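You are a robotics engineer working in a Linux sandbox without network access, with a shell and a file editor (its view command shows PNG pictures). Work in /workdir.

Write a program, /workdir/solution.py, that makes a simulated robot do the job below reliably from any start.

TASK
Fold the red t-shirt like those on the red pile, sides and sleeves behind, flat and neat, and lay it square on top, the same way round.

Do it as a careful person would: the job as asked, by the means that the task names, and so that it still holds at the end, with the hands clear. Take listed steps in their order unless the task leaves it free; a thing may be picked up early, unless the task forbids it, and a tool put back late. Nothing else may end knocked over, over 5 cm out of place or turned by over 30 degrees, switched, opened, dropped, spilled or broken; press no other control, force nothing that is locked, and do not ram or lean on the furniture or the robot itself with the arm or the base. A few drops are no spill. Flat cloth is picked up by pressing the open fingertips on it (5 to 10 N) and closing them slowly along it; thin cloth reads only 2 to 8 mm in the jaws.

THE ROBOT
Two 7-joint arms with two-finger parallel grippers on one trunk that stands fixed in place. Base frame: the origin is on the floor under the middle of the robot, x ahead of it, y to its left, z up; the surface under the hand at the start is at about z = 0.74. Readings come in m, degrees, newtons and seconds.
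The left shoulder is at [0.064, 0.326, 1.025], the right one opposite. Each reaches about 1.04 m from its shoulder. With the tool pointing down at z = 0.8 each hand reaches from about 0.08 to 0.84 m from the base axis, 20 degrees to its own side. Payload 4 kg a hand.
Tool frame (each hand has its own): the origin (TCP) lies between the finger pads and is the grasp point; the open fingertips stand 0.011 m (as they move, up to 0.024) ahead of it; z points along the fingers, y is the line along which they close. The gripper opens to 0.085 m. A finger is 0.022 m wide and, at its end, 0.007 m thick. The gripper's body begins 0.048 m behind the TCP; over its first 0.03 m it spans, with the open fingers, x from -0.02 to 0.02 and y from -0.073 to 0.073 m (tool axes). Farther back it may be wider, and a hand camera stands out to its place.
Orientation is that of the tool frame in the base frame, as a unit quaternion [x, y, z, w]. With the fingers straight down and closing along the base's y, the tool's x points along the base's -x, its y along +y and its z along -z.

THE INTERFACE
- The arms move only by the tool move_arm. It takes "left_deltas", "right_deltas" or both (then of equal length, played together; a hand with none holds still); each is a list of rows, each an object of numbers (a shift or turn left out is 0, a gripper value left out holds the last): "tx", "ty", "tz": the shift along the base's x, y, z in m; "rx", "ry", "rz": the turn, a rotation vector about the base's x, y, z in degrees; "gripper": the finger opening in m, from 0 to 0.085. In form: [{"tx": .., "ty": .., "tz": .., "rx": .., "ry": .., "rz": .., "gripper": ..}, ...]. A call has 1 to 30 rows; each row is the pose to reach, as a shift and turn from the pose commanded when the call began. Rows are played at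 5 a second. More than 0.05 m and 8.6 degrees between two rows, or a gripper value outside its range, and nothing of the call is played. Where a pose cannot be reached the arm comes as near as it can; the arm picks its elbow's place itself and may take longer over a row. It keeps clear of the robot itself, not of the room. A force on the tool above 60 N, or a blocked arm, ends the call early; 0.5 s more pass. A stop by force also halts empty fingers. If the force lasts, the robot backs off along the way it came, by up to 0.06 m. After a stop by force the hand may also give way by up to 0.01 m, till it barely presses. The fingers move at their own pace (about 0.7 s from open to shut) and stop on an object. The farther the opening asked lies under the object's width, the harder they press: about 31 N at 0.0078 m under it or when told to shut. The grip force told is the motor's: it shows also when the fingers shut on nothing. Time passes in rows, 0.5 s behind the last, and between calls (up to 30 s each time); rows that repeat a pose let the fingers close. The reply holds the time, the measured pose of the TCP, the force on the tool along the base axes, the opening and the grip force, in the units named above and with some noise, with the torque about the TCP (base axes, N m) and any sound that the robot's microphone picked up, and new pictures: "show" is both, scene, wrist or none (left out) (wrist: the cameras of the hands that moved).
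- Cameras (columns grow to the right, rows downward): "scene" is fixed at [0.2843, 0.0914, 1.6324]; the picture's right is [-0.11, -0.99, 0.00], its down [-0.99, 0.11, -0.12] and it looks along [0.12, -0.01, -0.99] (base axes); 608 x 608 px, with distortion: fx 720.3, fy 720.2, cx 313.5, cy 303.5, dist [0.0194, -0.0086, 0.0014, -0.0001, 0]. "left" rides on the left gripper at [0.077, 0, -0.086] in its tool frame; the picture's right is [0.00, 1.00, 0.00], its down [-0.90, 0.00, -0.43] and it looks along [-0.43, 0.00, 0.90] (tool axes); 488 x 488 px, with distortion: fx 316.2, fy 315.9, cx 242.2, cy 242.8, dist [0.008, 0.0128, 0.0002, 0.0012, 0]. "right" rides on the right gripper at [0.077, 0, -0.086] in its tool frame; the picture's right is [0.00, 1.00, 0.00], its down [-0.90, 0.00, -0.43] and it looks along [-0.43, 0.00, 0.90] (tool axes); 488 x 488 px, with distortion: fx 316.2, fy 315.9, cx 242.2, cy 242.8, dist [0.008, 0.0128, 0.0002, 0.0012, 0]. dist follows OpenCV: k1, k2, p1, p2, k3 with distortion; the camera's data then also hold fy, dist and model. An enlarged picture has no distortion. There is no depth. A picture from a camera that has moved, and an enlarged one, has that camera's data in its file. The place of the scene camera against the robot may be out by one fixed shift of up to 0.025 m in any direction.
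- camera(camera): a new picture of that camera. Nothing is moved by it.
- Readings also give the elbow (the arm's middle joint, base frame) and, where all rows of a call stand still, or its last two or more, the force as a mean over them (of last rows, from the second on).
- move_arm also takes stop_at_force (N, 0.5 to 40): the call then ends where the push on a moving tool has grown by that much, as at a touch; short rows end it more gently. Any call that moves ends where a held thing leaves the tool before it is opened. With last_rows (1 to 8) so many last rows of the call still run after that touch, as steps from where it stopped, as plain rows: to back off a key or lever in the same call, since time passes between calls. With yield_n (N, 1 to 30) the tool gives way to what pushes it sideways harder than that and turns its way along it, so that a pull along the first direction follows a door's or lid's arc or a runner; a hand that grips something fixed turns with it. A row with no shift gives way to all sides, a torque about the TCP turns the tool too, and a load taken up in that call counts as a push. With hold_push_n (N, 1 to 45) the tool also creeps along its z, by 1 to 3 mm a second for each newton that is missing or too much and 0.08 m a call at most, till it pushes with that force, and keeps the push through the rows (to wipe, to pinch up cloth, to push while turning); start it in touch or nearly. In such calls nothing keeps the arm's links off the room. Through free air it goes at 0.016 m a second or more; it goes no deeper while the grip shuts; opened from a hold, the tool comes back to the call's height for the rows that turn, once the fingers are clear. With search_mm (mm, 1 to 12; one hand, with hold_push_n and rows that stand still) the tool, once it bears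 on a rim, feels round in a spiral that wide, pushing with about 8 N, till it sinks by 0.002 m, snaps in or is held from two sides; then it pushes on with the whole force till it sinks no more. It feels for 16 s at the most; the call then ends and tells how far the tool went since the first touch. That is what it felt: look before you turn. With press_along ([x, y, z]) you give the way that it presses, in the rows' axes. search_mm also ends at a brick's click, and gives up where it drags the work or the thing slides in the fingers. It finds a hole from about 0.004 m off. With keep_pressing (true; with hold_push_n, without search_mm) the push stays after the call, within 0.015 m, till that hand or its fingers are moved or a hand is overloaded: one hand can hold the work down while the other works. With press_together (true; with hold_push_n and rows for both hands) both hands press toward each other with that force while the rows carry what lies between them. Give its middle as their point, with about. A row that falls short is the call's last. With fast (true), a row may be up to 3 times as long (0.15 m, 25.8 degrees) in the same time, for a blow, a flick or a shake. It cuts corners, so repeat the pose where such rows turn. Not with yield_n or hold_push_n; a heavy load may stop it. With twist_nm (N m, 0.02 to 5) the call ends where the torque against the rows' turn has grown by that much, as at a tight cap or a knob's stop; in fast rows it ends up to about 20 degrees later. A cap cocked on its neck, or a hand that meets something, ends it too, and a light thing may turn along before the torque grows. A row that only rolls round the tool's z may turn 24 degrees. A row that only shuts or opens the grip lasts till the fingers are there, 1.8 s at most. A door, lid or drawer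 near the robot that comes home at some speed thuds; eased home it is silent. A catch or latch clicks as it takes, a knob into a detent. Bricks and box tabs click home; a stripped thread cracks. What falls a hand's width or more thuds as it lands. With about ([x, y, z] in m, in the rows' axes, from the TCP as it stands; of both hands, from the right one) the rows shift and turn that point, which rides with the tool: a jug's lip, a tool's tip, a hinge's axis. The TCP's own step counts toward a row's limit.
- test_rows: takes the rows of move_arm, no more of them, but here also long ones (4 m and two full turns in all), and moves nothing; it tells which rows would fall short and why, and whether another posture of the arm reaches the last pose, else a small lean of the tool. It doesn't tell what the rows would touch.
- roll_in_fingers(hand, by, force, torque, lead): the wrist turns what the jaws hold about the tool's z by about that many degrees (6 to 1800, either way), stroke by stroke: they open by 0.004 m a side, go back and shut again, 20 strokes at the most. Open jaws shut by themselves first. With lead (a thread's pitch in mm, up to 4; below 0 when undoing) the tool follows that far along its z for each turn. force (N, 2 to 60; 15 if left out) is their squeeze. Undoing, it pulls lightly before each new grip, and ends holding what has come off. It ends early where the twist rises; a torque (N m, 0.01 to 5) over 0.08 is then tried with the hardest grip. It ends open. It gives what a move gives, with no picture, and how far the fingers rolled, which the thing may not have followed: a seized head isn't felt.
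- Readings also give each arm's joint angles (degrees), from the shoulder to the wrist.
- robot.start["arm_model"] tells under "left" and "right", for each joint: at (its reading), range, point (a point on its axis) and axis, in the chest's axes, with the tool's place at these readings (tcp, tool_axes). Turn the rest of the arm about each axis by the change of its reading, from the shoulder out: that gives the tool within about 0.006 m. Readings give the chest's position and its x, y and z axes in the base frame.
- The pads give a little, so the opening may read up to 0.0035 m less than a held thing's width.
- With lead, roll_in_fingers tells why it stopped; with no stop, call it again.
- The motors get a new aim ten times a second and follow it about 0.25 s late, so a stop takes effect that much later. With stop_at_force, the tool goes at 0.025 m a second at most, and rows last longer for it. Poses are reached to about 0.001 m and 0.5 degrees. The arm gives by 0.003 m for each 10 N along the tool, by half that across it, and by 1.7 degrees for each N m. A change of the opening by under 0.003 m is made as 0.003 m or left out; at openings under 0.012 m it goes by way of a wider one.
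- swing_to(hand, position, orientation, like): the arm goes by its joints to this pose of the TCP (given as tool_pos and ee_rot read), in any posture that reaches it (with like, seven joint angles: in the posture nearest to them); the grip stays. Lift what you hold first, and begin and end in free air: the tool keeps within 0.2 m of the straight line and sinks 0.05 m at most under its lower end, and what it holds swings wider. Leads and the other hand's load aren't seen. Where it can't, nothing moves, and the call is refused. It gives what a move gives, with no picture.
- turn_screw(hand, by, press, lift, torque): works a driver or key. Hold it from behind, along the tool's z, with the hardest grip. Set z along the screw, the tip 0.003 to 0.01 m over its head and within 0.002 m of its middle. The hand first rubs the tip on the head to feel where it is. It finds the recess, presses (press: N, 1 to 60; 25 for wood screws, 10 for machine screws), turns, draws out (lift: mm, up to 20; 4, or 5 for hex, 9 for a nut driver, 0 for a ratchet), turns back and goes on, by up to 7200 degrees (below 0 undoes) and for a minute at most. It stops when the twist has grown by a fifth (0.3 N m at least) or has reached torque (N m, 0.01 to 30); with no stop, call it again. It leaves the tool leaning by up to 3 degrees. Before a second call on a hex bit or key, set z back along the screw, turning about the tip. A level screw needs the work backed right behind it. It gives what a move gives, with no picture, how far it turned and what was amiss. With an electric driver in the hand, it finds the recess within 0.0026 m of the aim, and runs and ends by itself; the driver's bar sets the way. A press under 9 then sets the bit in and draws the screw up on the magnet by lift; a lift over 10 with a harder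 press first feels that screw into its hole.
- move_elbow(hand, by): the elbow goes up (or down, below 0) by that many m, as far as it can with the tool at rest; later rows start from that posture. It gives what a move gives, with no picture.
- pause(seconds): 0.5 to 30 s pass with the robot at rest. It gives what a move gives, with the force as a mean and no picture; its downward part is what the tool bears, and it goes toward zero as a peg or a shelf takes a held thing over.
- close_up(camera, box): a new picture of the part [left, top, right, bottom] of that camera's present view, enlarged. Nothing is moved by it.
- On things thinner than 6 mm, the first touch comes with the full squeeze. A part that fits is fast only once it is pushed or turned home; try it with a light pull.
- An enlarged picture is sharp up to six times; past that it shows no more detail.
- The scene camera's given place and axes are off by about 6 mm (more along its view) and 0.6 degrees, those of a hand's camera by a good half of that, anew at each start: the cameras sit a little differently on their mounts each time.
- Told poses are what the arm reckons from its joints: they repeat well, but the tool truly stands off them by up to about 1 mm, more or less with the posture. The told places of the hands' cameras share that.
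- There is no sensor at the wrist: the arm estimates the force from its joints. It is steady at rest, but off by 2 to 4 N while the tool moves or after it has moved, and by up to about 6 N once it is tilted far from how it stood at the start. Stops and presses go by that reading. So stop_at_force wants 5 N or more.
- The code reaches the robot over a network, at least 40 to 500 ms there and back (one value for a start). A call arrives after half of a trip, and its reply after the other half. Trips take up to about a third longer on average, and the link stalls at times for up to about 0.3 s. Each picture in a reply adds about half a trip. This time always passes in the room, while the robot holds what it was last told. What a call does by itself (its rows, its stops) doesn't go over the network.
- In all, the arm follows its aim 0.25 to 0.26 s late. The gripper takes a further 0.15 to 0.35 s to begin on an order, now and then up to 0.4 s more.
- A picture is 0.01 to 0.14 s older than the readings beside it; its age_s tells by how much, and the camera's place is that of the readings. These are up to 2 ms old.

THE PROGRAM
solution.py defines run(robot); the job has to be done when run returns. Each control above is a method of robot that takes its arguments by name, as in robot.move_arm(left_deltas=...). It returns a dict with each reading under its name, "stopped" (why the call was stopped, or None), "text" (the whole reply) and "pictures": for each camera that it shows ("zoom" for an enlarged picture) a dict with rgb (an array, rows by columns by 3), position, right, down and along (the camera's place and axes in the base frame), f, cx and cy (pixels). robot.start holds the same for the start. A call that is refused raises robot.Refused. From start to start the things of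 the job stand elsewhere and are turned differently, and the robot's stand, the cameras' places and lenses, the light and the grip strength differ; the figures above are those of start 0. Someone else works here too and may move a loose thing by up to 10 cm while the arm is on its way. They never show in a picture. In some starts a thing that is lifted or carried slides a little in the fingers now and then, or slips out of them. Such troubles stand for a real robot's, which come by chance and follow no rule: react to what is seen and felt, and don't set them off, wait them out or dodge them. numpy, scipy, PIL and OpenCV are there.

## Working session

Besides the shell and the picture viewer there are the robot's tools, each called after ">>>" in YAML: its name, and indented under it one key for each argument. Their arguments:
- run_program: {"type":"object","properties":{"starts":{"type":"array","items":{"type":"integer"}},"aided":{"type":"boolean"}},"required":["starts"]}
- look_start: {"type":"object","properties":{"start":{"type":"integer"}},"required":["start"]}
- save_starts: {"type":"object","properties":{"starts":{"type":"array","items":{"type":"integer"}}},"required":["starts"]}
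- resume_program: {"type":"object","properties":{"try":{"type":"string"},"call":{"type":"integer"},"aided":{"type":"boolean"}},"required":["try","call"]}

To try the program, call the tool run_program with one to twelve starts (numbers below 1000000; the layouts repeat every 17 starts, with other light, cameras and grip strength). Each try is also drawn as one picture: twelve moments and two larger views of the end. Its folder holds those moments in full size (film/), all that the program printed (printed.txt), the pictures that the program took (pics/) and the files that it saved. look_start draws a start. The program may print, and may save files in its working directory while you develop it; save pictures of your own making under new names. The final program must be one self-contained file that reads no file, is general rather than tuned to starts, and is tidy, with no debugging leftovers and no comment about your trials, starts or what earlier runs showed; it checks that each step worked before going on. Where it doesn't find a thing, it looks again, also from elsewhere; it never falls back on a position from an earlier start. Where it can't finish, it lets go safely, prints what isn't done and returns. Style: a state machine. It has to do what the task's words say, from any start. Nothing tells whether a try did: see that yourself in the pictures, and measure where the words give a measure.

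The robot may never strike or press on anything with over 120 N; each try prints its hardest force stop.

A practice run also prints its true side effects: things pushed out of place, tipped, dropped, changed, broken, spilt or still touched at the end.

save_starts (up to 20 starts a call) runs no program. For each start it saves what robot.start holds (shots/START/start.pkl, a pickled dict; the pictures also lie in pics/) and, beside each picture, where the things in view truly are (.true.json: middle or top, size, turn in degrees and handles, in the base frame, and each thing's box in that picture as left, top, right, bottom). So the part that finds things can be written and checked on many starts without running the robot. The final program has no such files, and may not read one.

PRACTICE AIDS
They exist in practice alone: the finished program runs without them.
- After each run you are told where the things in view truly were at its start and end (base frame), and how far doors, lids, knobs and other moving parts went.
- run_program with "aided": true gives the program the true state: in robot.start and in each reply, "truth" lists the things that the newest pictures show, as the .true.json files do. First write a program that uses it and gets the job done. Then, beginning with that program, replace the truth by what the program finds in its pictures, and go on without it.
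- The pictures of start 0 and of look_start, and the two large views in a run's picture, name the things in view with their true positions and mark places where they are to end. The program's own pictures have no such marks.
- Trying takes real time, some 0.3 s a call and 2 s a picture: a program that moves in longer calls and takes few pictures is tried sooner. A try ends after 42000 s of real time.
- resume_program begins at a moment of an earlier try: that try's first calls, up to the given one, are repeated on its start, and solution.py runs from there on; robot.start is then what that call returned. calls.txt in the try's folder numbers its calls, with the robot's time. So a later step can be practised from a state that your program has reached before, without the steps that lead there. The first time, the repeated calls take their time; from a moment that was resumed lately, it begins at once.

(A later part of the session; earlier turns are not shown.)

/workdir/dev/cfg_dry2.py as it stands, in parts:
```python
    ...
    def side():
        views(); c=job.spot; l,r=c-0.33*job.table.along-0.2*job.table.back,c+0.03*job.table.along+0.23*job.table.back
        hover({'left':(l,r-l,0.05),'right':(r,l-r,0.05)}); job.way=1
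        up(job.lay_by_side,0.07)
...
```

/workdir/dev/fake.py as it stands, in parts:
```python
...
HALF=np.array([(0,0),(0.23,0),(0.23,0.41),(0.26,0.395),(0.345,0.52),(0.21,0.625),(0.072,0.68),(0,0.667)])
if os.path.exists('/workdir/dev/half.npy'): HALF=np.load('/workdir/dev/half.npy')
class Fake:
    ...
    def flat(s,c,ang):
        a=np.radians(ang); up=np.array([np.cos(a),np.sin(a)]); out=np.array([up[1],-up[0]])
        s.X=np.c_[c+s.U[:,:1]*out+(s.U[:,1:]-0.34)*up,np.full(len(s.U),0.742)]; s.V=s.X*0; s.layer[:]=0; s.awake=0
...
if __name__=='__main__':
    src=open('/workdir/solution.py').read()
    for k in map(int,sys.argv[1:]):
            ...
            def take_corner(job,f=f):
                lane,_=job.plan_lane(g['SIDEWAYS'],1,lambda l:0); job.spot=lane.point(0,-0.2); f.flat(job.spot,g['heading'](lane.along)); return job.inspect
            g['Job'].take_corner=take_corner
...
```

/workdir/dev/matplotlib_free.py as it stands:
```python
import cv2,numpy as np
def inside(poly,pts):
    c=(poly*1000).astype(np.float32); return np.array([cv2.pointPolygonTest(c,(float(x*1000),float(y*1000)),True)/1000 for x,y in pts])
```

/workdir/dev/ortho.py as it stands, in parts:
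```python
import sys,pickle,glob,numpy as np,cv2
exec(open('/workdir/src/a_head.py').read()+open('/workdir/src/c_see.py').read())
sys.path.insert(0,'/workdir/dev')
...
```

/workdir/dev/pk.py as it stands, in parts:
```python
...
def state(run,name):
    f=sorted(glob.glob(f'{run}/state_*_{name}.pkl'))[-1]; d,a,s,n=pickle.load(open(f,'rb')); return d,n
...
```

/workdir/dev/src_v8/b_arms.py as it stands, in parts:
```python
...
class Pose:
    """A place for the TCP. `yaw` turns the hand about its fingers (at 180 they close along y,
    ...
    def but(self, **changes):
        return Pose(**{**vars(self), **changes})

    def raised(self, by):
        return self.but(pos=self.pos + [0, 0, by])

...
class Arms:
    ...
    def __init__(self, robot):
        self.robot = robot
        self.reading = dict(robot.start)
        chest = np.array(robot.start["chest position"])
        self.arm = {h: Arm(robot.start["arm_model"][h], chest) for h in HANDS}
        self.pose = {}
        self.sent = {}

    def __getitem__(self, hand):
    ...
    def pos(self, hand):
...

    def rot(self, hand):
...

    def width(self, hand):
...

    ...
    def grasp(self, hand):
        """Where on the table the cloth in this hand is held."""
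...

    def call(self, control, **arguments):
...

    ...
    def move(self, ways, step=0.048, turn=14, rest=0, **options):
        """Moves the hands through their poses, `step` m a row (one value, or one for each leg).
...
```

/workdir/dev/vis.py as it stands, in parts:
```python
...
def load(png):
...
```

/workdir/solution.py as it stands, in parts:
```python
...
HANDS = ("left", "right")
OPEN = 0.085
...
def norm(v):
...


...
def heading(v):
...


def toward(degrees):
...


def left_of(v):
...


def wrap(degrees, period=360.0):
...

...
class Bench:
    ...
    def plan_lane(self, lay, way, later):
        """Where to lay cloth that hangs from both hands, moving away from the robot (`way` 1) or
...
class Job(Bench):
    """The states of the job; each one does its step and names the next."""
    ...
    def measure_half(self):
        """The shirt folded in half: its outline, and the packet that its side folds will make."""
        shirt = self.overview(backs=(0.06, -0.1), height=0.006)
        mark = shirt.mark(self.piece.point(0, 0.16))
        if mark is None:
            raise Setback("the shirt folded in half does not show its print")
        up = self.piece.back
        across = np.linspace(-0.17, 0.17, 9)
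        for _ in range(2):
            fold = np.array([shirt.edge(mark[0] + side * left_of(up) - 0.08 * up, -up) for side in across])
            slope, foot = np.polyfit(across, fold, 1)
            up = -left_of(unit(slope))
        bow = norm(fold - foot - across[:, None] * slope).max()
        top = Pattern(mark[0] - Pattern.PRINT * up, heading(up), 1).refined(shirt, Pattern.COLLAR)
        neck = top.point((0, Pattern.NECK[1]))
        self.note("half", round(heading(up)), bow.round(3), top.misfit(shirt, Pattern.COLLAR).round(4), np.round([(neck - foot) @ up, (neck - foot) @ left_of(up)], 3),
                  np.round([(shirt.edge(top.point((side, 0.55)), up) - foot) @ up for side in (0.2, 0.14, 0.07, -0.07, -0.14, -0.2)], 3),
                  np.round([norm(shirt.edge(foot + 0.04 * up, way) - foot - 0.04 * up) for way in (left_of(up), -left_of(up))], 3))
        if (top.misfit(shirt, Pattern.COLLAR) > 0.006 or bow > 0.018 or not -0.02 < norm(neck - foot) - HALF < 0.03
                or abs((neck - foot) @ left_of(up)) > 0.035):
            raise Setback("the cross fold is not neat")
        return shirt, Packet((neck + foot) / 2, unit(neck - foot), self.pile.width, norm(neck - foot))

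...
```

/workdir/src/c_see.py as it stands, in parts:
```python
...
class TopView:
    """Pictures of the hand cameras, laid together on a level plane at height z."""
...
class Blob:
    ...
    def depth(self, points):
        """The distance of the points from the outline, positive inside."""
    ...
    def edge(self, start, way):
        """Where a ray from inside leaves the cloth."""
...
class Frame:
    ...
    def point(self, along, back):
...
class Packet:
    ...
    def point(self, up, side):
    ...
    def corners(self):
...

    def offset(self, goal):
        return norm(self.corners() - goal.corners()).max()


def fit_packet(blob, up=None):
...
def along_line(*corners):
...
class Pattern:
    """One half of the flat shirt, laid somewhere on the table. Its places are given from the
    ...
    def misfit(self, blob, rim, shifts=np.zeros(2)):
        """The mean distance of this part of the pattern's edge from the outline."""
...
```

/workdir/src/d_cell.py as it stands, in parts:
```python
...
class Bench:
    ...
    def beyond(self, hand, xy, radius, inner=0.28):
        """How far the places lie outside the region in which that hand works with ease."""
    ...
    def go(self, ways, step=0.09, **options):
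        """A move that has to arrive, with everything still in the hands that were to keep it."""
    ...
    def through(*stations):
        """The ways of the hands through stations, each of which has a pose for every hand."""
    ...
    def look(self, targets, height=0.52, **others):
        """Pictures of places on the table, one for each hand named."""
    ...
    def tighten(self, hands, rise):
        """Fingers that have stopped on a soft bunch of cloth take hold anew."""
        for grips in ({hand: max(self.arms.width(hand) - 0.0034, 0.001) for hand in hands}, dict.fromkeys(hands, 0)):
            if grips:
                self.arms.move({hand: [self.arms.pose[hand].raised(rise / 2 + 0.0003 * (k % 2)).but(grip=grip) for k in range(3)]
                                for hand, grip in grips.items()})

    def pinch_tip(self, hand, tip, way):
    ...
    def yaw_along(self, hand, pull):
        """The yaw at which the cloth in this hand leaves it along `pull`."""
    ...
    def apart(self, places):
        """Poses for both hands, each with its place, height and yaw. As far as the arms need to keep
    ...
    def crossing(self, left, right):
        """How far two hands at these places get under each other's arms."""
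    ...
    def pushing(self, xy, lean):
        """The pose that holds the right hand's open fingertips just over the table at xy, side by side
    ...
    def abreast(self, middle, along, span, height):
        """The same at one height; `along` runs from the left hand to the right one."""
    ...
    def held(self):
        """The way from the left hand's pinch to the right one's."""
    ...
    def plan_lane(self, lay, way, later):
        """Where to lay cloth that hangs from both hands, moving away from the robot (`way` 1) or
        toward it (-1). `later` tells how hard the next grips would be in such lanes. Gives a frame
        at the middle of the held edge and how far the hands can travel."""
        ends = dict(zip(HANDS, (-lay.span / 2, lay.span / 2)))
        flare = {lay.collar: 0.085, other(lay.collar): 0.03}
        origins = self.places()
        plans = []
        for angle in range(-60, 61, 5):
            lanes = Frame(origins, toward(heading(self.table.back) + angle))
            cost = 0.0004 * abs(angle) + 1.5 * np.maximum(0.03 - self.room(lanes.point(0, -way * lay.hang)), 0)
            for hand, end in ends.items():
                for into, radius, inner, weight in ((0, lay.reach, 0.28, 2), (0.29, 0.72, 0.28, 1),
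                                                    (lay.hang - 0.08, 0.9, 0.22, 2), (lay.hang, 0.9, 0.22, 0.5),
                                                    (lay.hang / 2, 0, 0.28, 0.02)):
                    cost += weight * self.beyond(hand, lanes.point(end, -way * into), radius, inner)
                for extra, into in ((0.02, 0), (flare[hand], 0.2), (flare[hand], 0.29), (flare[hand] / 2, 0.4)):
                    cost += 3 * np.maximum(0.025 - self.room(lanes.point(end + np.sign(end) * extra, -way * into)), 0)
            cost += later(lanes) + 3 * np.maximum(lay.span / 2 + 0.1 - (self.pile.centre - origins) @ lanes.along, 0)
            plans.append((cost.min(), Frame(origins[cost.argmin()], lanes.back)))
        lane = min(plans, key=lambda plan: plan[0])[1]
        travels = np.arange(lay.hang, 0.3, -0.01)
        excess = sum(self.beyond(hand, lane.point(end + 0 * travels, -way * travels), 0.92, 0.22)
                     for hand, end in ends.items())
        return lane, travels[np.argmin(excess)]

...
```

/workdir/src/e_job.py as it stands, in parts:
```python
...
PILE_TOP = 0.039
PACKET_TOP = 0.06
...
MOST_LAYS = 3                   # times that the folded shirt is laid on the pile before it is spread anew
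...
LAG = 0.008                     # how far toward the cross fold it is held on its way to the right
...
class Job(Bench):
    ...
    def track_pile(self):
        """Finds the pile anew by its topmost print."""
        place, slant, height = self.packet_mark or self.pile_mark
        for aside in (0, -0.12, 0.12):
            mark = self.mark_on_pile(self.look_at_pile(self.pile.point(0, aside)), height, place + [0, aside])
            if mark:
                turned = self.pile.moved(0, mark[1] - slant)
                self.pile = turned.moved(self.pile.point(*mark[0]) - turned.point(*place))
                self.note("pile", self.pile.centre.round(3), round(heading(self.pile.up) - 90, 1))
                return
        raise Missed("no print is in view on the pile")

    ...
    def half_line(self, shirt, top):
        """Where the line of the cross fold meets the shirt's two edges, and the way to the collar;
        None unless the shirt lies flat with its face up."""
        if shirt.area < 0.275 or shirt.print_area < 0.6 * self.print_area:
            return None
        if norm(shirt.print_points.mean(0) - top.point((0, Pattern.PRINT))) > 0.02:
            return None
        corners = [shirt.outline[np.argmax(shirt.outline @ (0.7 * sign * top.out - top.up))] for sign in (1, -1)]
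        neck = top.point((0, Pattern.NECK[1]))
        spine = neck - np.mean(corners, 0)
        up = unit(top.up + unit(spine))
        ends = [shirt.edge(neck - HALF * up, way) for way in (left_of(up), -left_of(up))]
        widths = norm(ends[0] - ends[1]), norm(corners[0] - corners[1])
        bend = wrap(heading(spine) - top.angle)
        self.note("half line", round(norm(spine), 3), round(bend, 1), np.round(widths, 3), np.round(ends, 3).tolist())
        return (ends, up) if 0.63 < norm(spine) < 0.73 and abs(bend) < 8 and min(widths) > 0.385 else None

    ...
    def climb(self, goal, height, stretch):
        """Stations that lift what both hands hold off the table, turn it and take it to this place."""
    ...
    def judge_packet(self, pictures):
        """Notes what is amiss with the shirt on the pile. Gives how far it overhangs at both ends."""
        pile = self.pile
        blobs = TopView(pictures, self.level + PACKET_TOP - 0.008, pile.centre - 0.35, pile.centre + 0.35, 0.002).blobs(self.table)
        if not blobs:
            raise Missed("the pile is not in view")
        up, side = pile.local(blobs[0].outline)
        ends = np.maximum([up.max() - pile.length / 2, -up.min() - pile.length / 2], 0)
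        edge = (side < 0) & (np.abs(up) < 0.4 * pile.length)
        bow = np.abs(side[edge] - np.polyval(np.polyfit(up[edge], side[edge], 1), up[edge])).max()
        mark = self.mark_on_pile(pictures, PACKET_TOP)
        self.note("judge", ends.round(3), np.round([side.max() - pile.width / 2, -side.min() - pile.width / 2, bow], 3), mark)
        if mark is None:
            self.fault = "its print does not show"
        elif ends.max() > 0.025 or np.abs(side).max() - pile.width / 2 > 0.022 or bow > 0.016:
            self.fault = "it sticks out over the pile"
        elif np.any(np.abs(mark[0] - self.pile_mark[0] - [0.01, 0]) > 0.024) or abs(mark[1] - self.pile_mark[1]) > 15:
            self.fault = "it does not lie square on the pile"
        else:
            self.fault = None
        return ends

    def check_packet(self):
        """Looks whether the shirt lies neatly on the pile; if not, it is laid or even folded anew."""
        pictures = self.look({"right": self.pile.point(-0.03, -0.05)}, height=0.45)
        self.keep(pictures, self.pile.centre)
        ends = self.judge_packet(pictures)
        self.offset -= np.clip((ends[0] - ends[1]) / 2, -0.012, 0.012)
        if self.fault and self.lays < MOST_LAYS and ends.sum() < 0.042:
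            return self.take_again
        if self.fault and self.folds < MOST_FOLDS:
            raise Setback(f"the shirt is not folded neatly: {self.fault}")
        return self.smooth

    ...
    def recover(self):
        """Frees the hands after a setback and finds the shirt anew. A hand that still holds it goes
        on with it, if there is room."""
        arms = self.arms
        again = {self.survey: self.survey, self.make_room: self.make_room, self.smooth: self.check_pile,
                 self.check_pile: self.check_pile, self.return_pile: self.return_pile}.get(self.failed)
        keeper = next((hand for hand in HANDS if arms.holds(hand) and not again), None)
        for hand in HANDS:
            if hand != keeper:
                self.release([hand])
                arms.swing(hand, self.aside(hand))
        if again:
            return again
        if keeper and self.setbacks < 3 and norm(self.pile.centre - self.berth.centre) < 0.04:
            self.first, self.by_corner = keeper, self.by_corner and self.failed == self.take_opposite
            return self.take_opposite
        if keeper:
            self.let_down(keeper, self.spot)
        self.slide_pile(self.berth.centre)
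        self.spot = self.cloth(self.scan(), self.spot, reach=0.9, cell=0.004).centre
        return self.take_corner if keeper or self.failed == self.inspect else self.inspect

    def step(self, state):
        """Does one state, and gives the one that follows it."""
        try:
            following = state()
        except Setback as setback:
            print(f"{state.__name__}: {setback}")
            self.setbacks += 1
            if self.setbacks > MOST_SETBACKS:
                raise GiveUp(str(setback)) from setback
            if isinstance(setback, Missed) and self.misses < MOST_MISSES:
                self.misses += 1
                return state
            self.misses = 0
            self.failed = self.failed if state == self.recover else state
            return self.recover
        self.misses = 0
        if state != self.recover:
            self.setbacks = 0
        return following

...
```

```bash
cd /workdir; python3 - <<'E'
import re
s=open('src/d_cell.py').read()
s=s.replace("""                for into, radius, inner, weight in ((0, lay.reach, 0.28, 2), (0.29, 0.72, 0.28, 1),
                                                    (lay.hang - 0.08, 0.9, 0.22, 2), (lay.hang, 0.9, 0.22, 0.5),
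                                                    (lay.hang / 2, 0, 0.28, 0.02)):""","""                for into, radius, inner, weight in ((0, lay.reach, 0.28, 2), (0, lay.reach + 0.065, 0.28, 6),
                                                    (0.29, 0.72, 0.28, 1), (lay.hang - 0.08, 0.9, 0.22, 2),
                                                    (lay.hang, 0.9, 0.22, 0.5), (lay.hang / 2, 0, 0.28, 0.02)):""")
open('/tmp/d_try.py','w').write(s)
E
cp src/d_cell.py /tmp/d_old.py; OMP_NUM_THREADS=1 python3 dev/plans.py 0 1 2 3 4 5 6 7 8 9 10 11 12 13 14 15 16 2>&1 | cut -c1-260; cp /tmp/d_try.py src/d_cell.py; sh dev/build.sh;  echo; OMP_NUM_THREADS=1 python3 dev/plans.py 0 1 2 3 4 5 6 7 8 9 10 11 12 13 14 15 16 2>&1 | cut -c1-260
```

```text
 0 near [0.21 0.69] strip [ 0.45 -0.03] 90 endmargin 0.08 rL 0.48 | diag [0.28 0.2 ] -0 t0.56 shoulder r 0.84 Rend margin 0.08 x 0.28 | side [0.85 0.2 ] 5 t0.58 rR 0.85 gap 0.035 half [0.01, 0.0] cpu 0.6 | work [-0.    0.04]
   slide [-0.   -0.25]
 1 near [0.36 0.75] strip [ 0.51 -0.13] 90 endmargin 0.15 rL 0.48 | diag [0.39 0.17] -0 t0.56 shoulder r 0.91 Rend margin 0.03 x 0.39 | side [0.87 0.17] 5 t0.58 rR 0.86 gap 0.035 half [0.1, 0.03] cpu 0.6 | work [-0.04  0.19]
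 2 near [0.26 0.25] strip [ 0.41 -0.25] 60 endmargin -0.06 rL 0.67 | diag [ 0.3  -0.16] 0 t0.56 shoulder r 0.71 Rend margin 0.04 x 0.30 | side [ 0.83 -0.1 ] 15 t0.55 rR 0.85 gap 0.056 half [0.05, 0.01] cpu 0.6 | work [-0.04  0.42]
 3 near [0.21 0.6 ] strip [ 0.45 -0.02] 90 endmargin -0.03 rL 0.49 | diag [0.3  0.18] 4 t0.55 shoulder r 0.86 Rend margin 0.12 x 0.32 | side [0.85 0.19] 4 t0.58 rR 0.84 gap 0.036 half [0.01, 0.0] cpu 0.6 | work [-0.01  0.04]
 4 near [0.2 0.3] strip [ 0.37 -0.26] 90 endmargin -0.09 rL 0.31 | diag [ 0.32 -0.12] 0 t0.55 shoulder r 0.74 Rend margin 0.12 x 0.33 | side [ 0.8  -0.04] 16 t0.52 rR 0.82 gap 0.108 half [0.01, 0.01] cpu 0.6 | work [-0.    0.34]
 5 near [0.21 0.7 ] strip [0.39 0.08] 105 endmargin -0.00 rL 0.41 | diag [0.27 0.29] -0 t0.56 shoulder r 0.89 Rend margin 0.06 x 0.27 | side [0.83 0.29] 5 t0.59 rR 0.85 gap 0.029 half [0.01, 0.0] cpu 0.6 | work [0. 0.]
 6 near [0.31 0.72] strip [ 0.46 -0.03] 90 endmargin 0.11 rL 0.49 | diag [0.34 0.3 ] 0 t0.56 shoulder r 0.94 Rend margin 0.03 x 0.34 | side [0.85 0.29] 10 t0.58 rR 0.90 gap 0.022 half [0.03, 0.0] cpu 0.6 | work [-0.01  0.04]
   slide [ 0.   -0.27]
 7 near [0.25 1.05] strip [0.4  0.04] 90 endmargin 0.15 rL 0.49 | diag [0.28 0.33] 0 t0.56 shoulder r 0.92 Rend margin 0.03 x 0.28 | side [0.85 0.36] 15 t0.58 rR 0.96 gap 0.031 half [0.04, 0.01] cpu 0.6 | work [0. 0.]
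 8 near [0.25 0.55] strip [ 0.45 -0.02] 90 endmargin -0.07 rL 0.49 | diag [0.36 0.16] 0 t0.56 shoulder r 0.88 Rend margin 0.10 x 0.36 | side [0.85 0.19] 5 t0.58 rR 0.85 gap 0.026 half [0.0, 0.0] cpu 0.6 | work [-0.01  0.06]
 9 near [0.26 0.56] strip [ 0.45 -0.16] 90 endmargin 0.08 rL 0.42 | diag [0.31 0.14] -0 t0.56 shoulder r 0.83 Rend margin 0.06 x 0.31 | side [0.87 0.15] 5 t0.58 rR 0.85 gap 0.146 half [0.0, 0.0] cpu 0.5 | work [-0.02  0.16]
10 near [0.36 0.45] strip [ 0.51 -0.18] 90 endmargin -0.01 rL 0.46 | diag [ 0.39 -0.  ] 0 t0.56 shoulder r 0.83 Rend margin 0.03 x 0.39 | side [0.87 0.07] 0 t0.59 rR 0.81 gap 0.184 half [0.08, 0.05] cpu 0.6 | work [-0.04  0.39]
11 near [0.21 0.7 ] strip [0.34 0.07] 75 endmargin 0.01 rL 0.57 | diag [0.27 0.28] 5 t0.56 shoulder r 0.90 Rend margin 0.09 x 0.30 | side [0.82 0.31] 5 t0.59 rR 0.86 gap 0.030 half [0.01, 0.0] cpu 0.5 | work [0. 0.]
12 near [0.21 0.49] strip [ 0.45 -0.09] 90 endmargin -0.06 rL 0.44 | diag [0.36 0.07] 5 t0.49 shoulder r 0.86 Rend margin 0.18 x 0.39 | side [0.85 0.12] 0 t0.59 rR 0.81 gap 0.018 half [0.01, 0.0] cpu 0.6 | work [-0.    0.14]
13 near [0.22 0.4 ] strip [ 0.44 -0.2 ] 90 endmargin -0.04 rL 0.40 | diag [0.34 0.01] -0 t0.53 shoulder r 0.79 Rend margin 0.12 x 0.34 | side [0.85 0.04] 4 t0.54 rR 0.82 gap 0.059 half [0.01, 0.0] cpu 0.6 | work [-0.03  0.17]
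14 near [0.3  0.49] strip [ 0.45 -0.15] 90 endmargin 0.01 rL 0.42 | diag [0.33 0.1 ] 0 t0.56 shoulder r 0.83 Rend margin 0.03 x 0.33 | side [0.87 0.13] 5 t0.57 rR 0.85 gap 0.025 half [0.01, 0.01] cpu 0.6 | work [-0.01  0.15]
15 too little of the table lies in reach of both hands [np.float64(0.8), np.float64(1.55)]
16 near [0.36 0.65] strip [ 0.5  -0.06] 90 endmargin 0.06 rL 0.51 | diag [0.39 0.17] -0 t0.56 shoulder r 0.90 Rend margin 0.03 x 0.38 | side [0.87 0.17] 5 t0.58 rR 0.85 gap 0.033 half [0.04, 0.03] cpu 0.6 | work [-0.03  0.15]

 0 near [0.21 0.69] strip [ 0.45 -0.03] 90 endmargin 0.08 rL 0.48 | diag [0.28 0.2 ] -0 t0.56 shoulder r 0.84 Rend margin 0.08 x 0.28 | side [0.85 0.2 ] 5 t0.58 rR 0.85 gap 0.035 half [0.01, 0.0] cpu 0.6 | work [-0.    0.04]
   slide [-0.   -0.25]
 1 near [0.36 0.75] strip [ 0.51 -0.13] 90 endmargin 0.15 rL 0.48 | diag [0.39 0.17] -0 t0.56 shoulder r 0.91 Rend margin 0.03 x 0.39 | side [0.87 0.17] 5 t0.58 rR 0.86 gap 0.035 half [0.1, 0.03] cpu 0.7 | work [-0.04  0.19]
 2 near [0.26 0.25] strip [ 0.41 -0.25] 60 endmargin -0.06 rL 0.67 | diag [ 0.3  -0.16] 0 t0.56 shoulder r 0.71 Rend margin 0.04 x 0.30 | side [ 0.83 -0.1 ] 15 t0.55 rR 0.85 gap 0.056 half [0.05, 0.01] cpu 0.6 | work [-0.04  0.42]
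 3 near [0.21 0.6 ] strip [ 0.45 -0.02] 90 endmargin -0.03 rL 0.49 | diag [0.3  0.18] 4 t0.55 shoulder r 0.86 Rend margin 0.12 x 0.32 | side [0.85 0.19] 4 t0.58 rR 0.84 gap 0.036 half [0.01, 0.0] cpu 0.6 | work [-0.01  0.04]
 4 near [0.2 0.3] strip [ 0.37 -0.26] 90 endmargin -0.09 rL 0.31 | diag [ 0.32 -0.12] 0 t0.55 shoulder r 0.74 Rend margin 0.12 x 0.33 | side [ 0.82 -0.06] 10 t0.56 rR 0.81 gap 0.108 half [0.01, 0.01] cpu 0.6 | work [-0.    0.34]
 5 near [0.21 0.7 ] strip [0.39 0.08] 105 endmargin -0.00 rL 0.41 | diag [0.27 0.29] -0 t0.56 shoulder r 0.89 Rend margin 0.06 x 0.27 | side [0.83 0.29] 5 t0.59 rR 0.85 gap 0.029 half [0.01, 0.0] cpu 0.5 | work [0. 0.]
 6 near [0.31 0.72] strip [ 0.46 -0.03] 90 endmargin 0.11 rL 0.49 | diag [0.34 0.3 ] 0 t0.56 shoulder r 0.94 Rend margin 0.03 x 0.34 | side [0.85 0.29] 10 t0.58 rR 0.90 gap 0.022 half [0.03, 0.0] cpu 0.6 | work [-0.01  0.04]
   slide [ 0.   -0.27]
 7 near [0.25 1.05] strip [0.4  0.04] 90 endmargin 0.15 rL 0.49 | diag [0.28 0.33] 0 t0.56 shoulder r 0.92 Rend margin 0.03 x 0.28 | side [0.82 0.33] 5 t0.58 rR 0.86 gap 0.021 half [0.04, 0.01] cpu 0.6 | work [0. 0.]
 8 near [0.25 0.55] strip [ 0.45 -0.02] 90 endmargin -0.07 rL 0.49 | diag [0.36 0.16] 0 t0.56 shoulder r 0.88 Rend margin 0.10 x 0.36 | side [0.85 0.19] 5 t0.58 rR 0.85 gap 0.026 half [0.0, 0.0] cpu 0.6 | work [-0.01  0.06]
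 9 near [0.26 0.56] strip [ 0.45 -0.16] 90 endmargin 0.08 rL 0.42 | diag [0.31 0.14] -0 t0.56 shoulder r 0.83 Rend margin 0.06 x 0.31 | side [0.87 0.15] 5 t0.58 rR 0.85 gap 0.146 half [0.0, 0.0] cpu 0.6 | work [-0.02  0.16]
10 near [0.36 0.45] strip [ 0.51 -0.18] 90 endmargin -0.01 rL 0.46 | diag [ 0.39 -0.  ] 0 t0.56 shoulder r 0.83 Rend margin 0.03 x 0.39 | side [0.87 0.07] 0 t0.59 rR 0.81 gap 0.184 half [0.08, 0.05] cpu 0.6 | work [-0.04  0.39]
11 near [0.21 0.7 ] strip [0.34 0.07] 75 endmargin 0.01 rL 0.57 | diag [0.27 0.28] 5 t0.56 shoulder r 0.90 Rend margin 0.09 x 0.30 | side [0.82 0.31] 5 t0.59 rR 0.86 gap 0.030 half [0.01, 0.0] cpu 0.6 | work [0. 0.]
12 near [0.21 0.49] strip [ 0.45 -0.09] 90 endmargin -0.06 rL 0.44 | diag [0.36 0.07] 5 t0.49 shoulder r 0.86 Rend margin 0.18 x 0.39 | side [0.85 0.12] 0 t0.59 rR 0.81 gap 0.018 half [0.01, 0.0] cpu 0.6 | work [-0.    0.14]
13 near [0.22 0.4 ] strip [ 0.44 -0.2 ] 90 endmargin -0.04 rL 0.40 | diag [0.35 0.01] -0 t0.52 shoulder r 0.81 Rend margin 0.13 x 0.35 | side [0.85 0.04] 4 t0.54 rR 0.82 gap 0.059 half [0.01, 0.0] cpu 0.6 | work [-0.03  0.17]
14 near [0.3  0.49] strip [ 0.45 -0.15] 90 endmargin 0.01 rL 0.42 | diag [0.33 0.1 ] 0 t0.56 shoulder r 0.83 Rend margin 0.03 x 0.33 | side [0.87 0.13] 5 t0.57 rR 0.85 gap 0.025 half [0.01, 0.01] cpu 0.6 | work [-0.01  0.15]
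15 too little of the table lies in reach of both hands [np.float64(0.8), np.float64(1.55)]
16 near [0.36 0.65] strip [ 0.5  -0.06] 90 endmargin 0.06 rL 0.51 | diag [0.39 0.17] -0 t0.56 shoulder r 0.90 Rend margin 0.03 x 0.38 | side [0.87 0.17] 5 t0.58 rR 0.85 gap 0.033 half [0.04, 0.03] cpu 0.6 | work [-0.03  0.15]
```

```bash
cd /workdir; mkdir -p dev/src_v9; cp src/* dev/src_v9/; for k in 51 52 53 54 55 56 57 58 59 60 61 62; do echo "$k: $(grep judge runs/021_start$k/log.txt | tail -2 | cut -c1-130 | tr '\n' '|')"; done; cat src/[a-f]*.py | awk 'length>120{print NR": "length": "$0}'; cat src/[a-f]*.py > /tmp/all.py; python3 -m pyflakes /tmp/all.py; python3 - <<'E'
import re
s=open('/tmp/all.py').read()
for n in set(re.findall(r'def (\w+)',s))|set(re.findall(r'^([A-Z_]+) =',s,re.M))|set(re.findall(r'self\.(\w+) =',s)):
    if len(re.findall(r'\b'+n+r'\b',s))<2: print('unused',n)
print([n for n in set(re.findall(r'    def (\w+)',s)) if not re.search(r'\.'+n+r'\b',s)])
E
```

```text
51:    judge [0.019 0.017] [0.002 0.008 0.005] (array([-0.01921184, -0.01049639]), -5.969167593704341, 0.06)|   judge [0.02  0.014] [0.016 0.008 0.005] (array([-0.01860788, -0.01076983]), -5.9422566261526555, 0.06)|
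52:    judge [0.016 0.   ] [0.004 0.012 0.005] (array([-0.01390441, -0.00202748]), 4.951737717037005, 0.06)|   judge [0.017 0.   ] [0.014 0.015 0.005] (array([-0.01286313, -0.00382472]), 3.78769794738497, 0.06)|
53:    judge [0.007 0.004] [0.003 0.012 0.008] (array([-0.03312063, -0.00905404]), 4.339313571611896, 0.06)|   judge [0.01 0.  ] [0.018 0.014 0.008] (array([-0.03317445, -0.0103612 ]), 3.4098744304224624, 0.06)|
54:    judge [0.018 0.011] [0.009 0.013 0.005] (array([-0.01538219,  0.00326207]), 0.37574941646089144, 0.06)|   judge [0.018 0.007] [0.015 0.013 0.005] (array([-0.01571888,  0.00373169]), 2.4669104249354774, 0.06)|
55:    judge [0.023 0.002] [0.01  0.005 0.004] (array([-0.01747364,  0.00509698]), 6.188860283768818, 0.06)|   judge [0.023 0.   ] [0.017 0.006 0.005] (array([-0.01662235,  0.00546067]), 4.509342898393385, 0.06)|
56:    judge [0.014 0.021] [0.009 0.009 0.008] (array([-0.02945123, -0.00372177]), -1.594460299848393, 0.06)|   judge [0.014 0.02 ] [0.018 0.01  0.008] (array([-0.03049965, -0.00607581]), -5.147649936398224, 0.06)|
57:    judge [0.018 0.015] [0.018 0.004 0.009] (array([-0.01787364,  0.00478911]), 2.1323485778375044, 0.06)|   judge [0.017 0.011] [0.02  0.005 0.005] (array([-0.01732935,  0.00254006]), -0.01855034509469533, 0.06)|
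58:    judge [0.02  0.105] [0.003 0.014 0.007] (array([-0.01647705,  0.0040003 ]), -6.857036712890974, 0.06)|   judge [0.019 0.101] [0.003 0.01  0.007] (array([-0.00560072,  0.00597222]), -9.519598594373832, 0.06)|
59:    judge [0.018 0.03 ] [0.014 0.009 0.005] (array([-0.00954601,  0.00408363]), -1.143530034790217, 0.06)|   judge [0.02  0.026] [0.01  0.008 0.003] (array([-0.00351999,  0.00228995]), -3.770098824767473, 0.06)|
60:    judge [0.005 0.007] [0.02  0.014 0.007] (array([-0.01609451, -0.01978286]), -5.626043401124136, 0.06)|   judge [0.007 0.003] [0.042 0.016 0.005] (array([-0.01514083, -0.02150915]), -3.5092892959018087, 0.06)|
61:    judge [0.012 0.009] [0.007 0.006 0.004] (array([-0.02178262, -0.00877362]), -3.927875356580188, 0.06)|   judge [0.016 0.004] [0.015 0.007 0.004] (array([-0.02085943, -0.00984737]), -3.3181087866839647, 0.06)|
62:    judge [0.013 0.009] [0.007 0.009 0.004] (array([-0.02868186,  0.00424278]), 3.5633040194571777, 0.06)|   judge [0.013 0.008] [0.013 0.012 0.005] (array([-0.0281314 ,  0.00289532]), 2.8426281956833463, 0.06)|
223: 125:         self.call(self.robot.swing_to, hand=hand, position=pose.pos.tolist(), orientation=turn.as_quat().tolist(), like=like)
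624: 123:     COLLAR = along_line((-0.097, 0.672), (-0.075, 0.688), (-0.04, 0.674), (0.0, 0.67), (0.04, 0.674), NECK, (0.097, 0.672))
699: 123:         if len(tops) < 5 and all(t.mirror != top.mirror or norm(t.point(t.NECK) - top.point(t.NECK)) > 0.04 for t in tops):
844: 129:                 self.arms.move({hand: [self.arms.pose[hand].raised(rise / 2 + 0.0003 * (k % 2)).but(grip=grip) for k in range(3)]
965: 128:         poses = [self.pushing(touch + run * way, lean * np.sign(way @ pile.side)) for run in np.linspace(-0.04, norm(shift), 6)]
974: 127:         return self.apart({"left": (*left, self.yaw_along("left", along)), "right": (*right, self.yaw_along("right", -along))})
1168: 121:             way = toward(heading(self.pile.side) + np.clip(wrap(heading(shift) - heading(self.pile.side), 180), -35, 35))
1222: 125:         self.go({first: [self.arms.pose[first].raised(0.1 * (self.arms.pos(first)[2] < self.level + 0.3)), rising, hanging]},
1238: 130:             return 3 * (self.beyond("left", lanes.point(-0.03, 0.45), 0.89) + self.beyond("right", lanes.point(0.03, 0.45), 0.89))
1345: 135:                 cost += weight * (self.beyond("left", left, radius) + self.beyond("right", right, radius) + self.crossing(left, right))
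1347: 122:             cost += 2 * (self.beyond("left", left, 0.72) + self.beyond("right", right, 0.72)) + self.crossing(left, right)
1374: 131:         return [self.abreast(middle + way * (goal - middle), toward(heading(self.held()) + share * self.turn), span, lift * height)
1403: 167:         self.note("half", round(heading(up)), bow.round(3), top.misfit(shirt, Pattern.COLLAR).round(4), np.round([(neck - foot) @ up, (neck - foot) @ left_of(up)], 3),
1404: 137:                   np.round([(shirt.edge(top.point((side, 0.55)), up) - foot) @ up for side in (0.2, 0.14, 0.07, -0.07, -0.14, -0.2)], 3),
1405: 131:                   np.round([norm(shirt.edge(foot + 0.04 * up, way) - foot - 0.04 * up) for way in (left_of(up), -left_of(up))], 3))
1450: 129:         self.go(self.through(*self.climb(self.pile.point(self.offset - LAG, side), PILE_TOP + height, 0.008)), step=0.06, rest=3)
1453: 123:         self.loose_end = self.arms.grasp("right") + 0.003 * self.pile.side, -self.held(), 0.04, self.arms.pose["right"].yaw
1460: 131:         blobs = TopView(pictures, self.level + PACKET_TOP - 0.008, pile.centre - 0.35, pile.centre + 0.35, 0.002).blobs(self.table)
1468: 126:         self.note("judge", ends.round(3), np.round([side.max() - pile.width / 2, -side.min() - pile.width / 2, bow], 3), mark)
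unused __getitem__
['shoulder_reach', '__getitem__', 'cost', 'foreign', 'edge_reach', 'stations', 'poses', 'mix', 'build', 'first_edge', 'residual']
python3.13: No module named pyflakes
```

```bash
cd /workdir; python3 - <<'E'
def sub(f,*pairs):
    s=open(f).read()
    for a,b in pairs:
        assert s.count(a)==1,(f,a,s.count(a))
        s=s.replace(a,b)
    open(f,'w').write(s)
sub('src/b_arms.py',
("""        self.pose = {}
        self.sent = {}
""","""        self.pose = {h: Pose(self.pos(h), 0.0, OPEN) for h in HANDS}
        self.sent = {h: (self.pos(h), self.rot(h)) for h in HANDS}
"""),
("""        self.call(self.robot.swing_to, hand=hand, position=pose.pos.tolist(), orientation=turn.as_quat().tolist(), like=like)
""","""        self.call(self.robot.swing_to, hand=hand, position=pose.pos.tolist(), orientation=turn.as_quat().tolist(),
                  like=like)
"""))
sub('src/c_see.py',
("""    COLLAR = along_line((-0.097, 0.672), (-0.075, 0.688), (-0.04, 0.674), (0.0, 0.67), (0.04, 0.674), NECK, (0.097, 0.672))
""","""    COLLAR = along_line((-0.097, 0.672), (-0.075, 0.688), (-0.04, 0.674), (0.0, 0.67),
                        (0.04, 0.674), NECK, (0.097, 0.672))
"""),
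("""        if len(tops) < 5 and all(t.mirror != top.mirror or norm(t.point(t.NECK) - top.point(t.NECK)) > 0.04 for t in tops):
""","""        new = all(t.mirror != top.mirror or norm(t.point(t.NECK) - top.point(t.NECK)) > 0.04 for t in tops)
        if new and len(tops) < 5:
"""),
("""
    def offset(self, goal):
        return norm(self.corners() - goal.corners()).max()
""",""))
sub('src/d_cell.py',
("""        for grips in ({hand: max(self.arms.width(hand) - 0.0034, 0.001) for hand in hands}, dict.fromkeys(hands, 0)):
            if grips:
                self.arms.move({hand: [self.arms.pose[hand].raised(rise / 2 + 0.0003 * (k % 2)).but(grip=grip) for k in range(3)]
                                for hand, grip in grips.items()})
""","""        arms = self.arms
        for grips in ({hand: max(arms.width(hand) - 0.0034, 0.001) for hand in hands}, dict.fromkeys(hands, 0)):
            if grips:
                arms.move({hand: [arms.pose[hand].raised(rise / 2 + 0.0003 * (k % 2)).but(grip=grip) for k in range(3)]
                           for hand, grip in grips.items()})
"""),
("""        poses = [self.pushing(touch + run * way, lean * np.sign(way @ pile.side)) for run in np.linspace(-0.04, norm(shift), 6)]
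""","""        poses = [self.pushing(touch + run * way, lean * np.sign(way @ pile.side))
                 for run in np.linspace(-0.04, norm(shift), 6)]
"""),
("""        return self.apart({"left": (*left, self.yaw_along("left", along)), "right": (*right, self.yaw_along("right", -along))})
""","""        return self.apart({"left": (*left, self.yaw_along("left", along)),
                           "right": (*right, self.yaw_along("right", -along))})
"""))
sub('src/e_job.py',
("""                self.note("pile", self.pile.centre.round(3), round(heading(self.pile.up) - 90, 1))
""",""),
("""            way = toward(heading(self.pile.side) + np.clip(wrap(heading(shift) - heading(self.pile.side), 180), -35, 35))
""","""            side = heading(self.pile.side)
            way = toward(side + np.clip(wrap(heading(shift) - side, 180), -35, 35))
"""),
("""        self.go({first: [self.arms.pose[first].raised(0.1 * (self.arms.pos(first)[2] < self.level + 0.3)), rising, hanging]},
                step=[0.05, 0.08, 0.03], rest=3)
""","""        lifted = self.arms.pose[first].raised(0.1 * (self.arms.pos(first)[2] < self.level + 0.3))
        self.go({first: [lifted, rising, hanging]}, step=[0.05, 0.08, 0.03], rest=3)
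"""),
("""            return 3 * (self.beyond("left", lanes.point(-0.03, 0.45), 0.89) + self.beyond("right", lanes.point(0.03, 0.45), 0.89))
""","""            return 3 * (self.beyond("left", lanes.point(-0.03, 0.45), 0.89)
                        + self.beyond("right", lanes.point(0.03, 0.45), 0.89))
"""),
("""        self.note("half line", round(norm(spine), 3), round(bend, 1), np.round(widths, 3), np.round(ends, 3).tolist())
""",""),
("""                cost += weight * (self.beyond("left", left, radius) + self.beyond("right", right, radius) + self.crossing(left, right))
""","""                cost += weight * (self.beyond("left", left, radius) + self.beyond("right", right, radius)
                                  + self.crossing(left, right))
"""),
("""            cost += 2 * (self.beyond("left", left, 0.72) + self.beyond("right", right, 0.72)) + self.crossing(left, right)
""","""            cost += 2 * (self.beyond("left", left, 0.72) + self.beyond("right", right, 0.72))
            cost += self.crossing(left, right)
"""),
("""        return [self.abreast(middle + way * (goal - middle), toward(heading(self.held()) + share * self.turn), span, lift * height)
                for way, share, lift in steps]
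""","""        return [self.abreast(middle + way * (goal - middle), toward(heading(self.held()) + share * self.turn),
                             span, lift * height) for way, share, lift in steps]
"""),
("""        self.note("half", round(heading(up)), bow.round(3), top.misfit(shirt, Pattern.COLLAR).round(4), np.round([(neck - foot) @ up, (neck - foot) @ left_of(up)], 3),
                  np.round([(shirt.edge(top.point((side, 0.55)), up) - foot) @ up for side in (0.2, 0.14, 0.07, -0.07, -0.14, -0.2)], 3),
                  np.round([norm(shirt.edge(foot + 0.04 * up, way) - foot - 0.04 * up) for way in (left_of(up), -left_of(up))], 3))
""",""),
("""        self.go(self.through(*self.climb(self.pile.point(self.offset - LAG, side), PILE_TOP + height, 0.008)), step=0.06, rest=3)
""","""        rising = self.climb(self.pile.point(self.offset - LAG, side), PILE_TOP + height, 0.008)
        self.go(self.through(*rising), step=0.06, rest=3)
"""),
("""        self.loose_end = self.arms.grasp("right") + 0.003 * self.pile.side, -self.held(), 0.04, self.arms.pose["right"].yaw
""","""        self.loose_end = (self.arms.grasp("right") + 0.003 * self.pile.side, -self.held(), 0.04,
                          self.arms.pose["right"].yaw)
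"""),
("""        blobs = TopView(pictures, self.level + PACKET_TOP - 0.008, pile.centre - 0.35, pile.centre + 0.35, 0.002).blobs(self.table)
        if not blobs:
""","""        view = TopView(pictures, self.level + PACKET_TOP - 0.008, pile.centre - 0.35, pile.centre + 0.35, 0.002)
        blobs = [blob for blob in view.blobs(self.table) if blob.depth(pile.centre) > 0.03]
        if not blobs:
"""),
("""        self.note("judge", ends.round(3), np.round([side.max() - pile.width / 2, -side.min() - pile.width / 2, bow], 3), mark)
""",""),
("np.abs(side).max() - pile.width / 2 > 0.022","np.abs(side).max() - pile.width / 2 > 0.025"),
("""        pictures = self.look({"right": self.pile.point(-0.03, -0.05)}, height=0.45)
        self.keep(pictures, self.pile.centre)
        ends = self.judge_packet(pictures)
""","""        ends = self.judge_packet(self.look({"right": self.pile.point(-0.03, -0.05)}, height=0.45))
"""),
("""        self.keep(pictures, self.pile.centre)
        self.judge_packet(pictures)
""","""        self.judge_packet(pictures)
"""),
("""        \"\"\"Does one state, and gives the one that follows it.\"\"\"
        try:
            following = state()
        except Setback as setback:
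            print(f"{state.__name__}: {setback}")
""","""        \"\"\"Does one state, and gives the one that follows it.\"\"\"
        print(f"{self.arms.reading['time_s']:5.0f} s  {state.__name__.replace('_', ' ')}")
        try:
            following = state()
        except Setback as setback:
            print(f"         setback: {setback}")
"""),
("""        if self.fault and self.lays < MOST_LAYS and ends.sum() < 0.042:
""","""        if self.fault and self.lays < MOST_LAYS and ends.sum() < 0.042:
"""),
)
E
cat > dev/final.sh <<'E'
#!/bin/sh
cd /workdir; cat src/[a-f]*.py > solution.py; python3 -m py_compile solution.py; rm -rf __pycache__
E
sh dev/final.sh; awk 'length>120{print NR": "length": "$0}' solution.py; grep -n "note\|keep(" solution.py; sed -n 55,66p solution.py; tail -15 solution.py; grep -n "^# ---" -B3 -A2 solution.py | head -60
```

```text
1506:        """Looks at the finished pile, and notes where its print is."""

def at(xy, z):
    return np.array([xy[0], xy[1], z], float)


def other(hand):
    return HANDS[hand == "left"]


# ---------------------------------------------------------------- moving

def finger_reach(opening):
            if self.home:
                self.slide_pile(self.home.centre)
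        except Setback as setback:
            print(f"Not tidied up: {setback}.")


def run(robot):
    job = Job(robot)
    try:
        job.run()
    except GiveUp as reason:
        print(f"Not done: {reason}.")
        job.wind_up()
    else:
        print("The shirt lies folded on the pile.")
61-    return HANDS[hand == "left"]
62-
63-
64:# ---------------------------------------------------------------- moving
65-
66-def finger_reach(opening):
--
314-        return 0.0008 < self.width(hand) < 0.03 and self.pose[hand].grip == 0
315-
316-
317:# ---------------------------------------------------------------- seeing
318-
319-def redness(rgb):
--
701-    return sorted((Side(blob, top.refined(blob, Pattern.TOP)) for top in tops), key=lambda side: side.doubt)
702-
703-
704:# ---------------------------------------------------------------- skills
705-
706-class Lay(NamedTuple):
--
1039-        self.release(HANDS)
1040-
1041-
1042:# ---------------------------------------------------------------- the job
1043-
1044-PILE_TOP = 0.039
```

```bash
cd /workdir; cat > dev/smoke.py <<'E'
import sys,os
sys.path.insert(0,'/workdir/dev')
from fake import *
src=open('/workdir/solution.py').read().replace("not -0.02 < norm(neck - foot) - HALF","not -0.05 < norm(neck - foot) - HALF").replace("bow > 0.018 or","bow > 0.04 or").replace("Pattern.COLLAR) > 0.006","Pattern.COLLAR) > 0.02")
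for k in map(int,sys.argv[1:]):
    g={}; exec(compile(src,'/workdir/solution.py','exec'),g); f=Fake(k)
    if os.environ.get('FLAT'):
        def take_corner(job,f=f):
            lane,_=job.plan_lane(g['SIDEWAYS'],1,lambda l:0); job.spot=lane.point(0,-0.2); f.flat(job.spot,g['heading'](lane.along)); return job.inspect
        g['Job'].take_corner=take_corner
    g['run'](f); print(k,'done',round(f.t))
E
(FLAT=1 OMP_NUM_THREADS=1 python3 dev/smoke.py 5 > /tmp/s1.txt 2>&1 &  OMP_NUM_THREADS=1 python3 dev/smoke.py 0 > /tmp/s2.txt 2>&1 & FLAT=1 OMP_NUM_THREADS=1 python3 dev/smoke.py 15 > /tmp/s3.txt 2>&1 & wait); for i in 1 2 3; do uniq /tmp/s$i.txt | head -70; echo ----; done
```

```text
    0 s  survey
   17 s  make room
   17 s  take corner
   17 s  inspect
   27 s  fold in half
   37 s  fetch pile
   42 s  take side line
   53 s  lay on pile
   67 s  check packet
   68 s  take again
   75 s  lay on pile
   89 s  check packet
         setback: the shirt is not folded neatly: its print does not show
   90 s  recover
   99 s  take opposite
  121 s  take opposite
  137 s  lay diagonal
  148 s  inspect
  151 s  take corner
  151 s  inspect
  161 s  fold in half
  171 s  fetch pile
  176 s  take side line
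  186 s  lay on pile
  201 s  check packet
  202 s  take again
  209 s  lay on pile
  223 s  check packet
  224 s  take again
  230 s  lay on pile
  244 s  check packet
  246 s  smooth
  274 s  check pile
         setback: no print is in view on the pile
  276 s  check pile
         setback: no print is in view on the pile
  277 s  check pile
         setback: no print is in view on the pile
  278 s  check pile
         setback: no print is in view on the pile
  279 s  recover
  296 s  check pile
         setback: no print is in view on the pile
  298 s  check pile
         setback: no print is in view on the pile
  299 s  check pile
         setback: no print is in view on the pile
  300 s  check pile
         setback: no print is in view on the pile
Not done: no print is in view on the pile.
5 done 303
----
    0 s  survey
   17 s  make room
   17 s  take corner
   24 s  take opposite
   42 s  lay diagonal
   53 s  inspect
   56 s  take corner
   64 s  take opposite
   82 s  lay diagonal
   92 s  inspect
   96 s  take corner
  104 s  take opposite
  126 s  take opposite
  143 s  lay diagonal
  154 s  inspect
  157 s  take corner
  165 s  take opposite
  184 s  lay diagonal
  195 s  inspect
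  205 s  lay by side
  216 s  inspect
  227 s  lay by side
  238 s  inspect
  248 s  lay by side
  259 s  inspect
  270 s  lay by side
  281 s  inspect
  285 s  take corner
  292 s  take opposite
  310 s  lay diagonal
  319 s  inspect
  323 s  take corner
  331 s  take opposite
  353 s  take opposite
  370 s  lay diagonal
  380 s  inspect
  384 s  take corner
  392 s  take opposite
  409 s  lay diagonal
  420 s  inspect
  423 s  take corner
  431 s  take opposite
  450 s  lay diagonal
  460 s  inspect
  463 s  take corner
  471 s  take opposite
  493 s  take opposite
  510 s  lay diagonal
  520 s  inspect
  524 s  take corner
  532 s  take opposite
  550 s  lay diagonal
  560 s  inspect
  564 s  take corner
  572 s  take opposite
  590 s  lay diagonal
  600 s  inspect
  604 s  take corner
  612 s  take opposite
  635 s  take opposite
  653 s  lay diagonal
  664 s  inspect
  667 s  take corner
  675 s  take opposite
  693 s  lay diagonal
  704 s  inspect
  707 s  take corner
  715 s  take opposite
  733 s  lay diagonal
  744 s  inspect
----
    0 s  survey
   19 s  make room
Not done: too little of the table lies in reach of both hands.
15 done 21
----
```

```bash
cd /workdir; cat > /tmp/j.py <<'E'
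import sys,pickle,glob,re
exec(open('/workdir/solution.py').read())
class R: start=pickle.load(open('/workdir/shots/0/start.pkl','rb'))
def dec(v):
    if isinstance(v,tuple) and len(v)==3 and isinstance(v[0],str) and v[0]=='@':
        o=object.__new__(globals()[v[1]]); vars(o).update({k:dec(x) for k,x in v[2].items()}); return o
    if isinstance(v,dict): return {k:dec(x) for k,x in v.items()}
    return v
for k in range(51,63):
    for name in('check_packet','check_pile'):
        for f in sorted(glob.glob(f'/workdir/runs/021_start{k}/state_*_{name}.pkl')):
            d,a,s,n=pickle.load(open(f,'rb')); j=Job(R); vars(j).update(dec(d))
            ls=[l for l in sorted(glob.glob(f'/workdir/runs/021_start{k}/look_*.pkl')) if int(l[-7:-4])>n]
            pics=pickle.load(open(ls[0],'rb'))[0]
            print(k,name,j.judge_packet(pics).round(3),j.fault)
E
OMP_NUM_THREADS=1 python3 /tmp/j.py
```

```text
51 check_packet [0.019 0.017] None
51 check_pile [0.02  0.014] None
52 check_packet [0.016 0.   ] None
52 check_pile [0.017 0.   ] None
53 check_packet [0.007 0.004] None
53 check_pile [0.01 0.  ] None
54 check_packet [0.018 0.011] None
54 check_pile [0.018 0.007] None
55 check_packet [0.023 0.002] None
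55 check_pile [0.023 0.   ] None
56 check_packet [0.014 0.021] None
56 check_pile [0.014 0.02 ] None
57 check_packet [0.018 0.015] None
57 check_pile [0.017 0.011] None
58 check_packet [0.009 0.084] it sticks out over the pile
58 check_packet [0.02  0.105] it sticks out over the pile
58 check_packet [0.019 0.101] it sticks out over the pile
59 check_packet [0.01  0.034] it sticks out over the pile
59 check_packet [0.018 0.03 ] it sticks out over the pile
59 check_packet [0.02  0.026] it sticks out over the pile
60 check_packet [0.005 0.007] None
60 check_pile [0.007 0.003] it sticks out over the pile
61 check_packet [0.012 0.009] None
61 check_pile [0.016 0.004] None
62 check_packet [0.013 0.009] None
62 check_pile [0.013 0.008] None
```

>>> run_program:
  starts: [66]

```text
start 66: the program ran to its end; ended at 25 s after 7 calls; force stops 0; side effects: none; picture: runs/022_start66/film.png
truly, at the start (base frame, m): red t-shirt middle [0.516, -0.533, 0.781], its own corners (two of the hem, then the upper outer ends) [[0.471, -0.397, 0.742], [0.531, -0.522, 0.741], [0.403, -0.509, 0.743], [0.539, -0.431, 0.741]], the middle of its top edge [0.59, -0.653, 0.749], 13% lying open
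truly, at the end (base frame, m): red t-shirt middle [0.516, -0.533, 0.781], its own corners (two of the hem, then the upper outer ends) [[0.471, -0.397, 0.742], [0.531, -0.522, 0.741], [0.403, -0.509, 0.743], [0.539, -0.431, 0.741]], the middle of its top edge [0.59, -0.653, 0.749], 13% lying open; folded red t-shirt middle [0.26, -0.743, 0.769], turned -122.0 degrees; folded red t-shirt middle [0.262, -0.747, 0.749], turned -125.0 degrees
    0 s  survey
   22 s  make room
Not done: too little of the table lies in reach of both hands.
```

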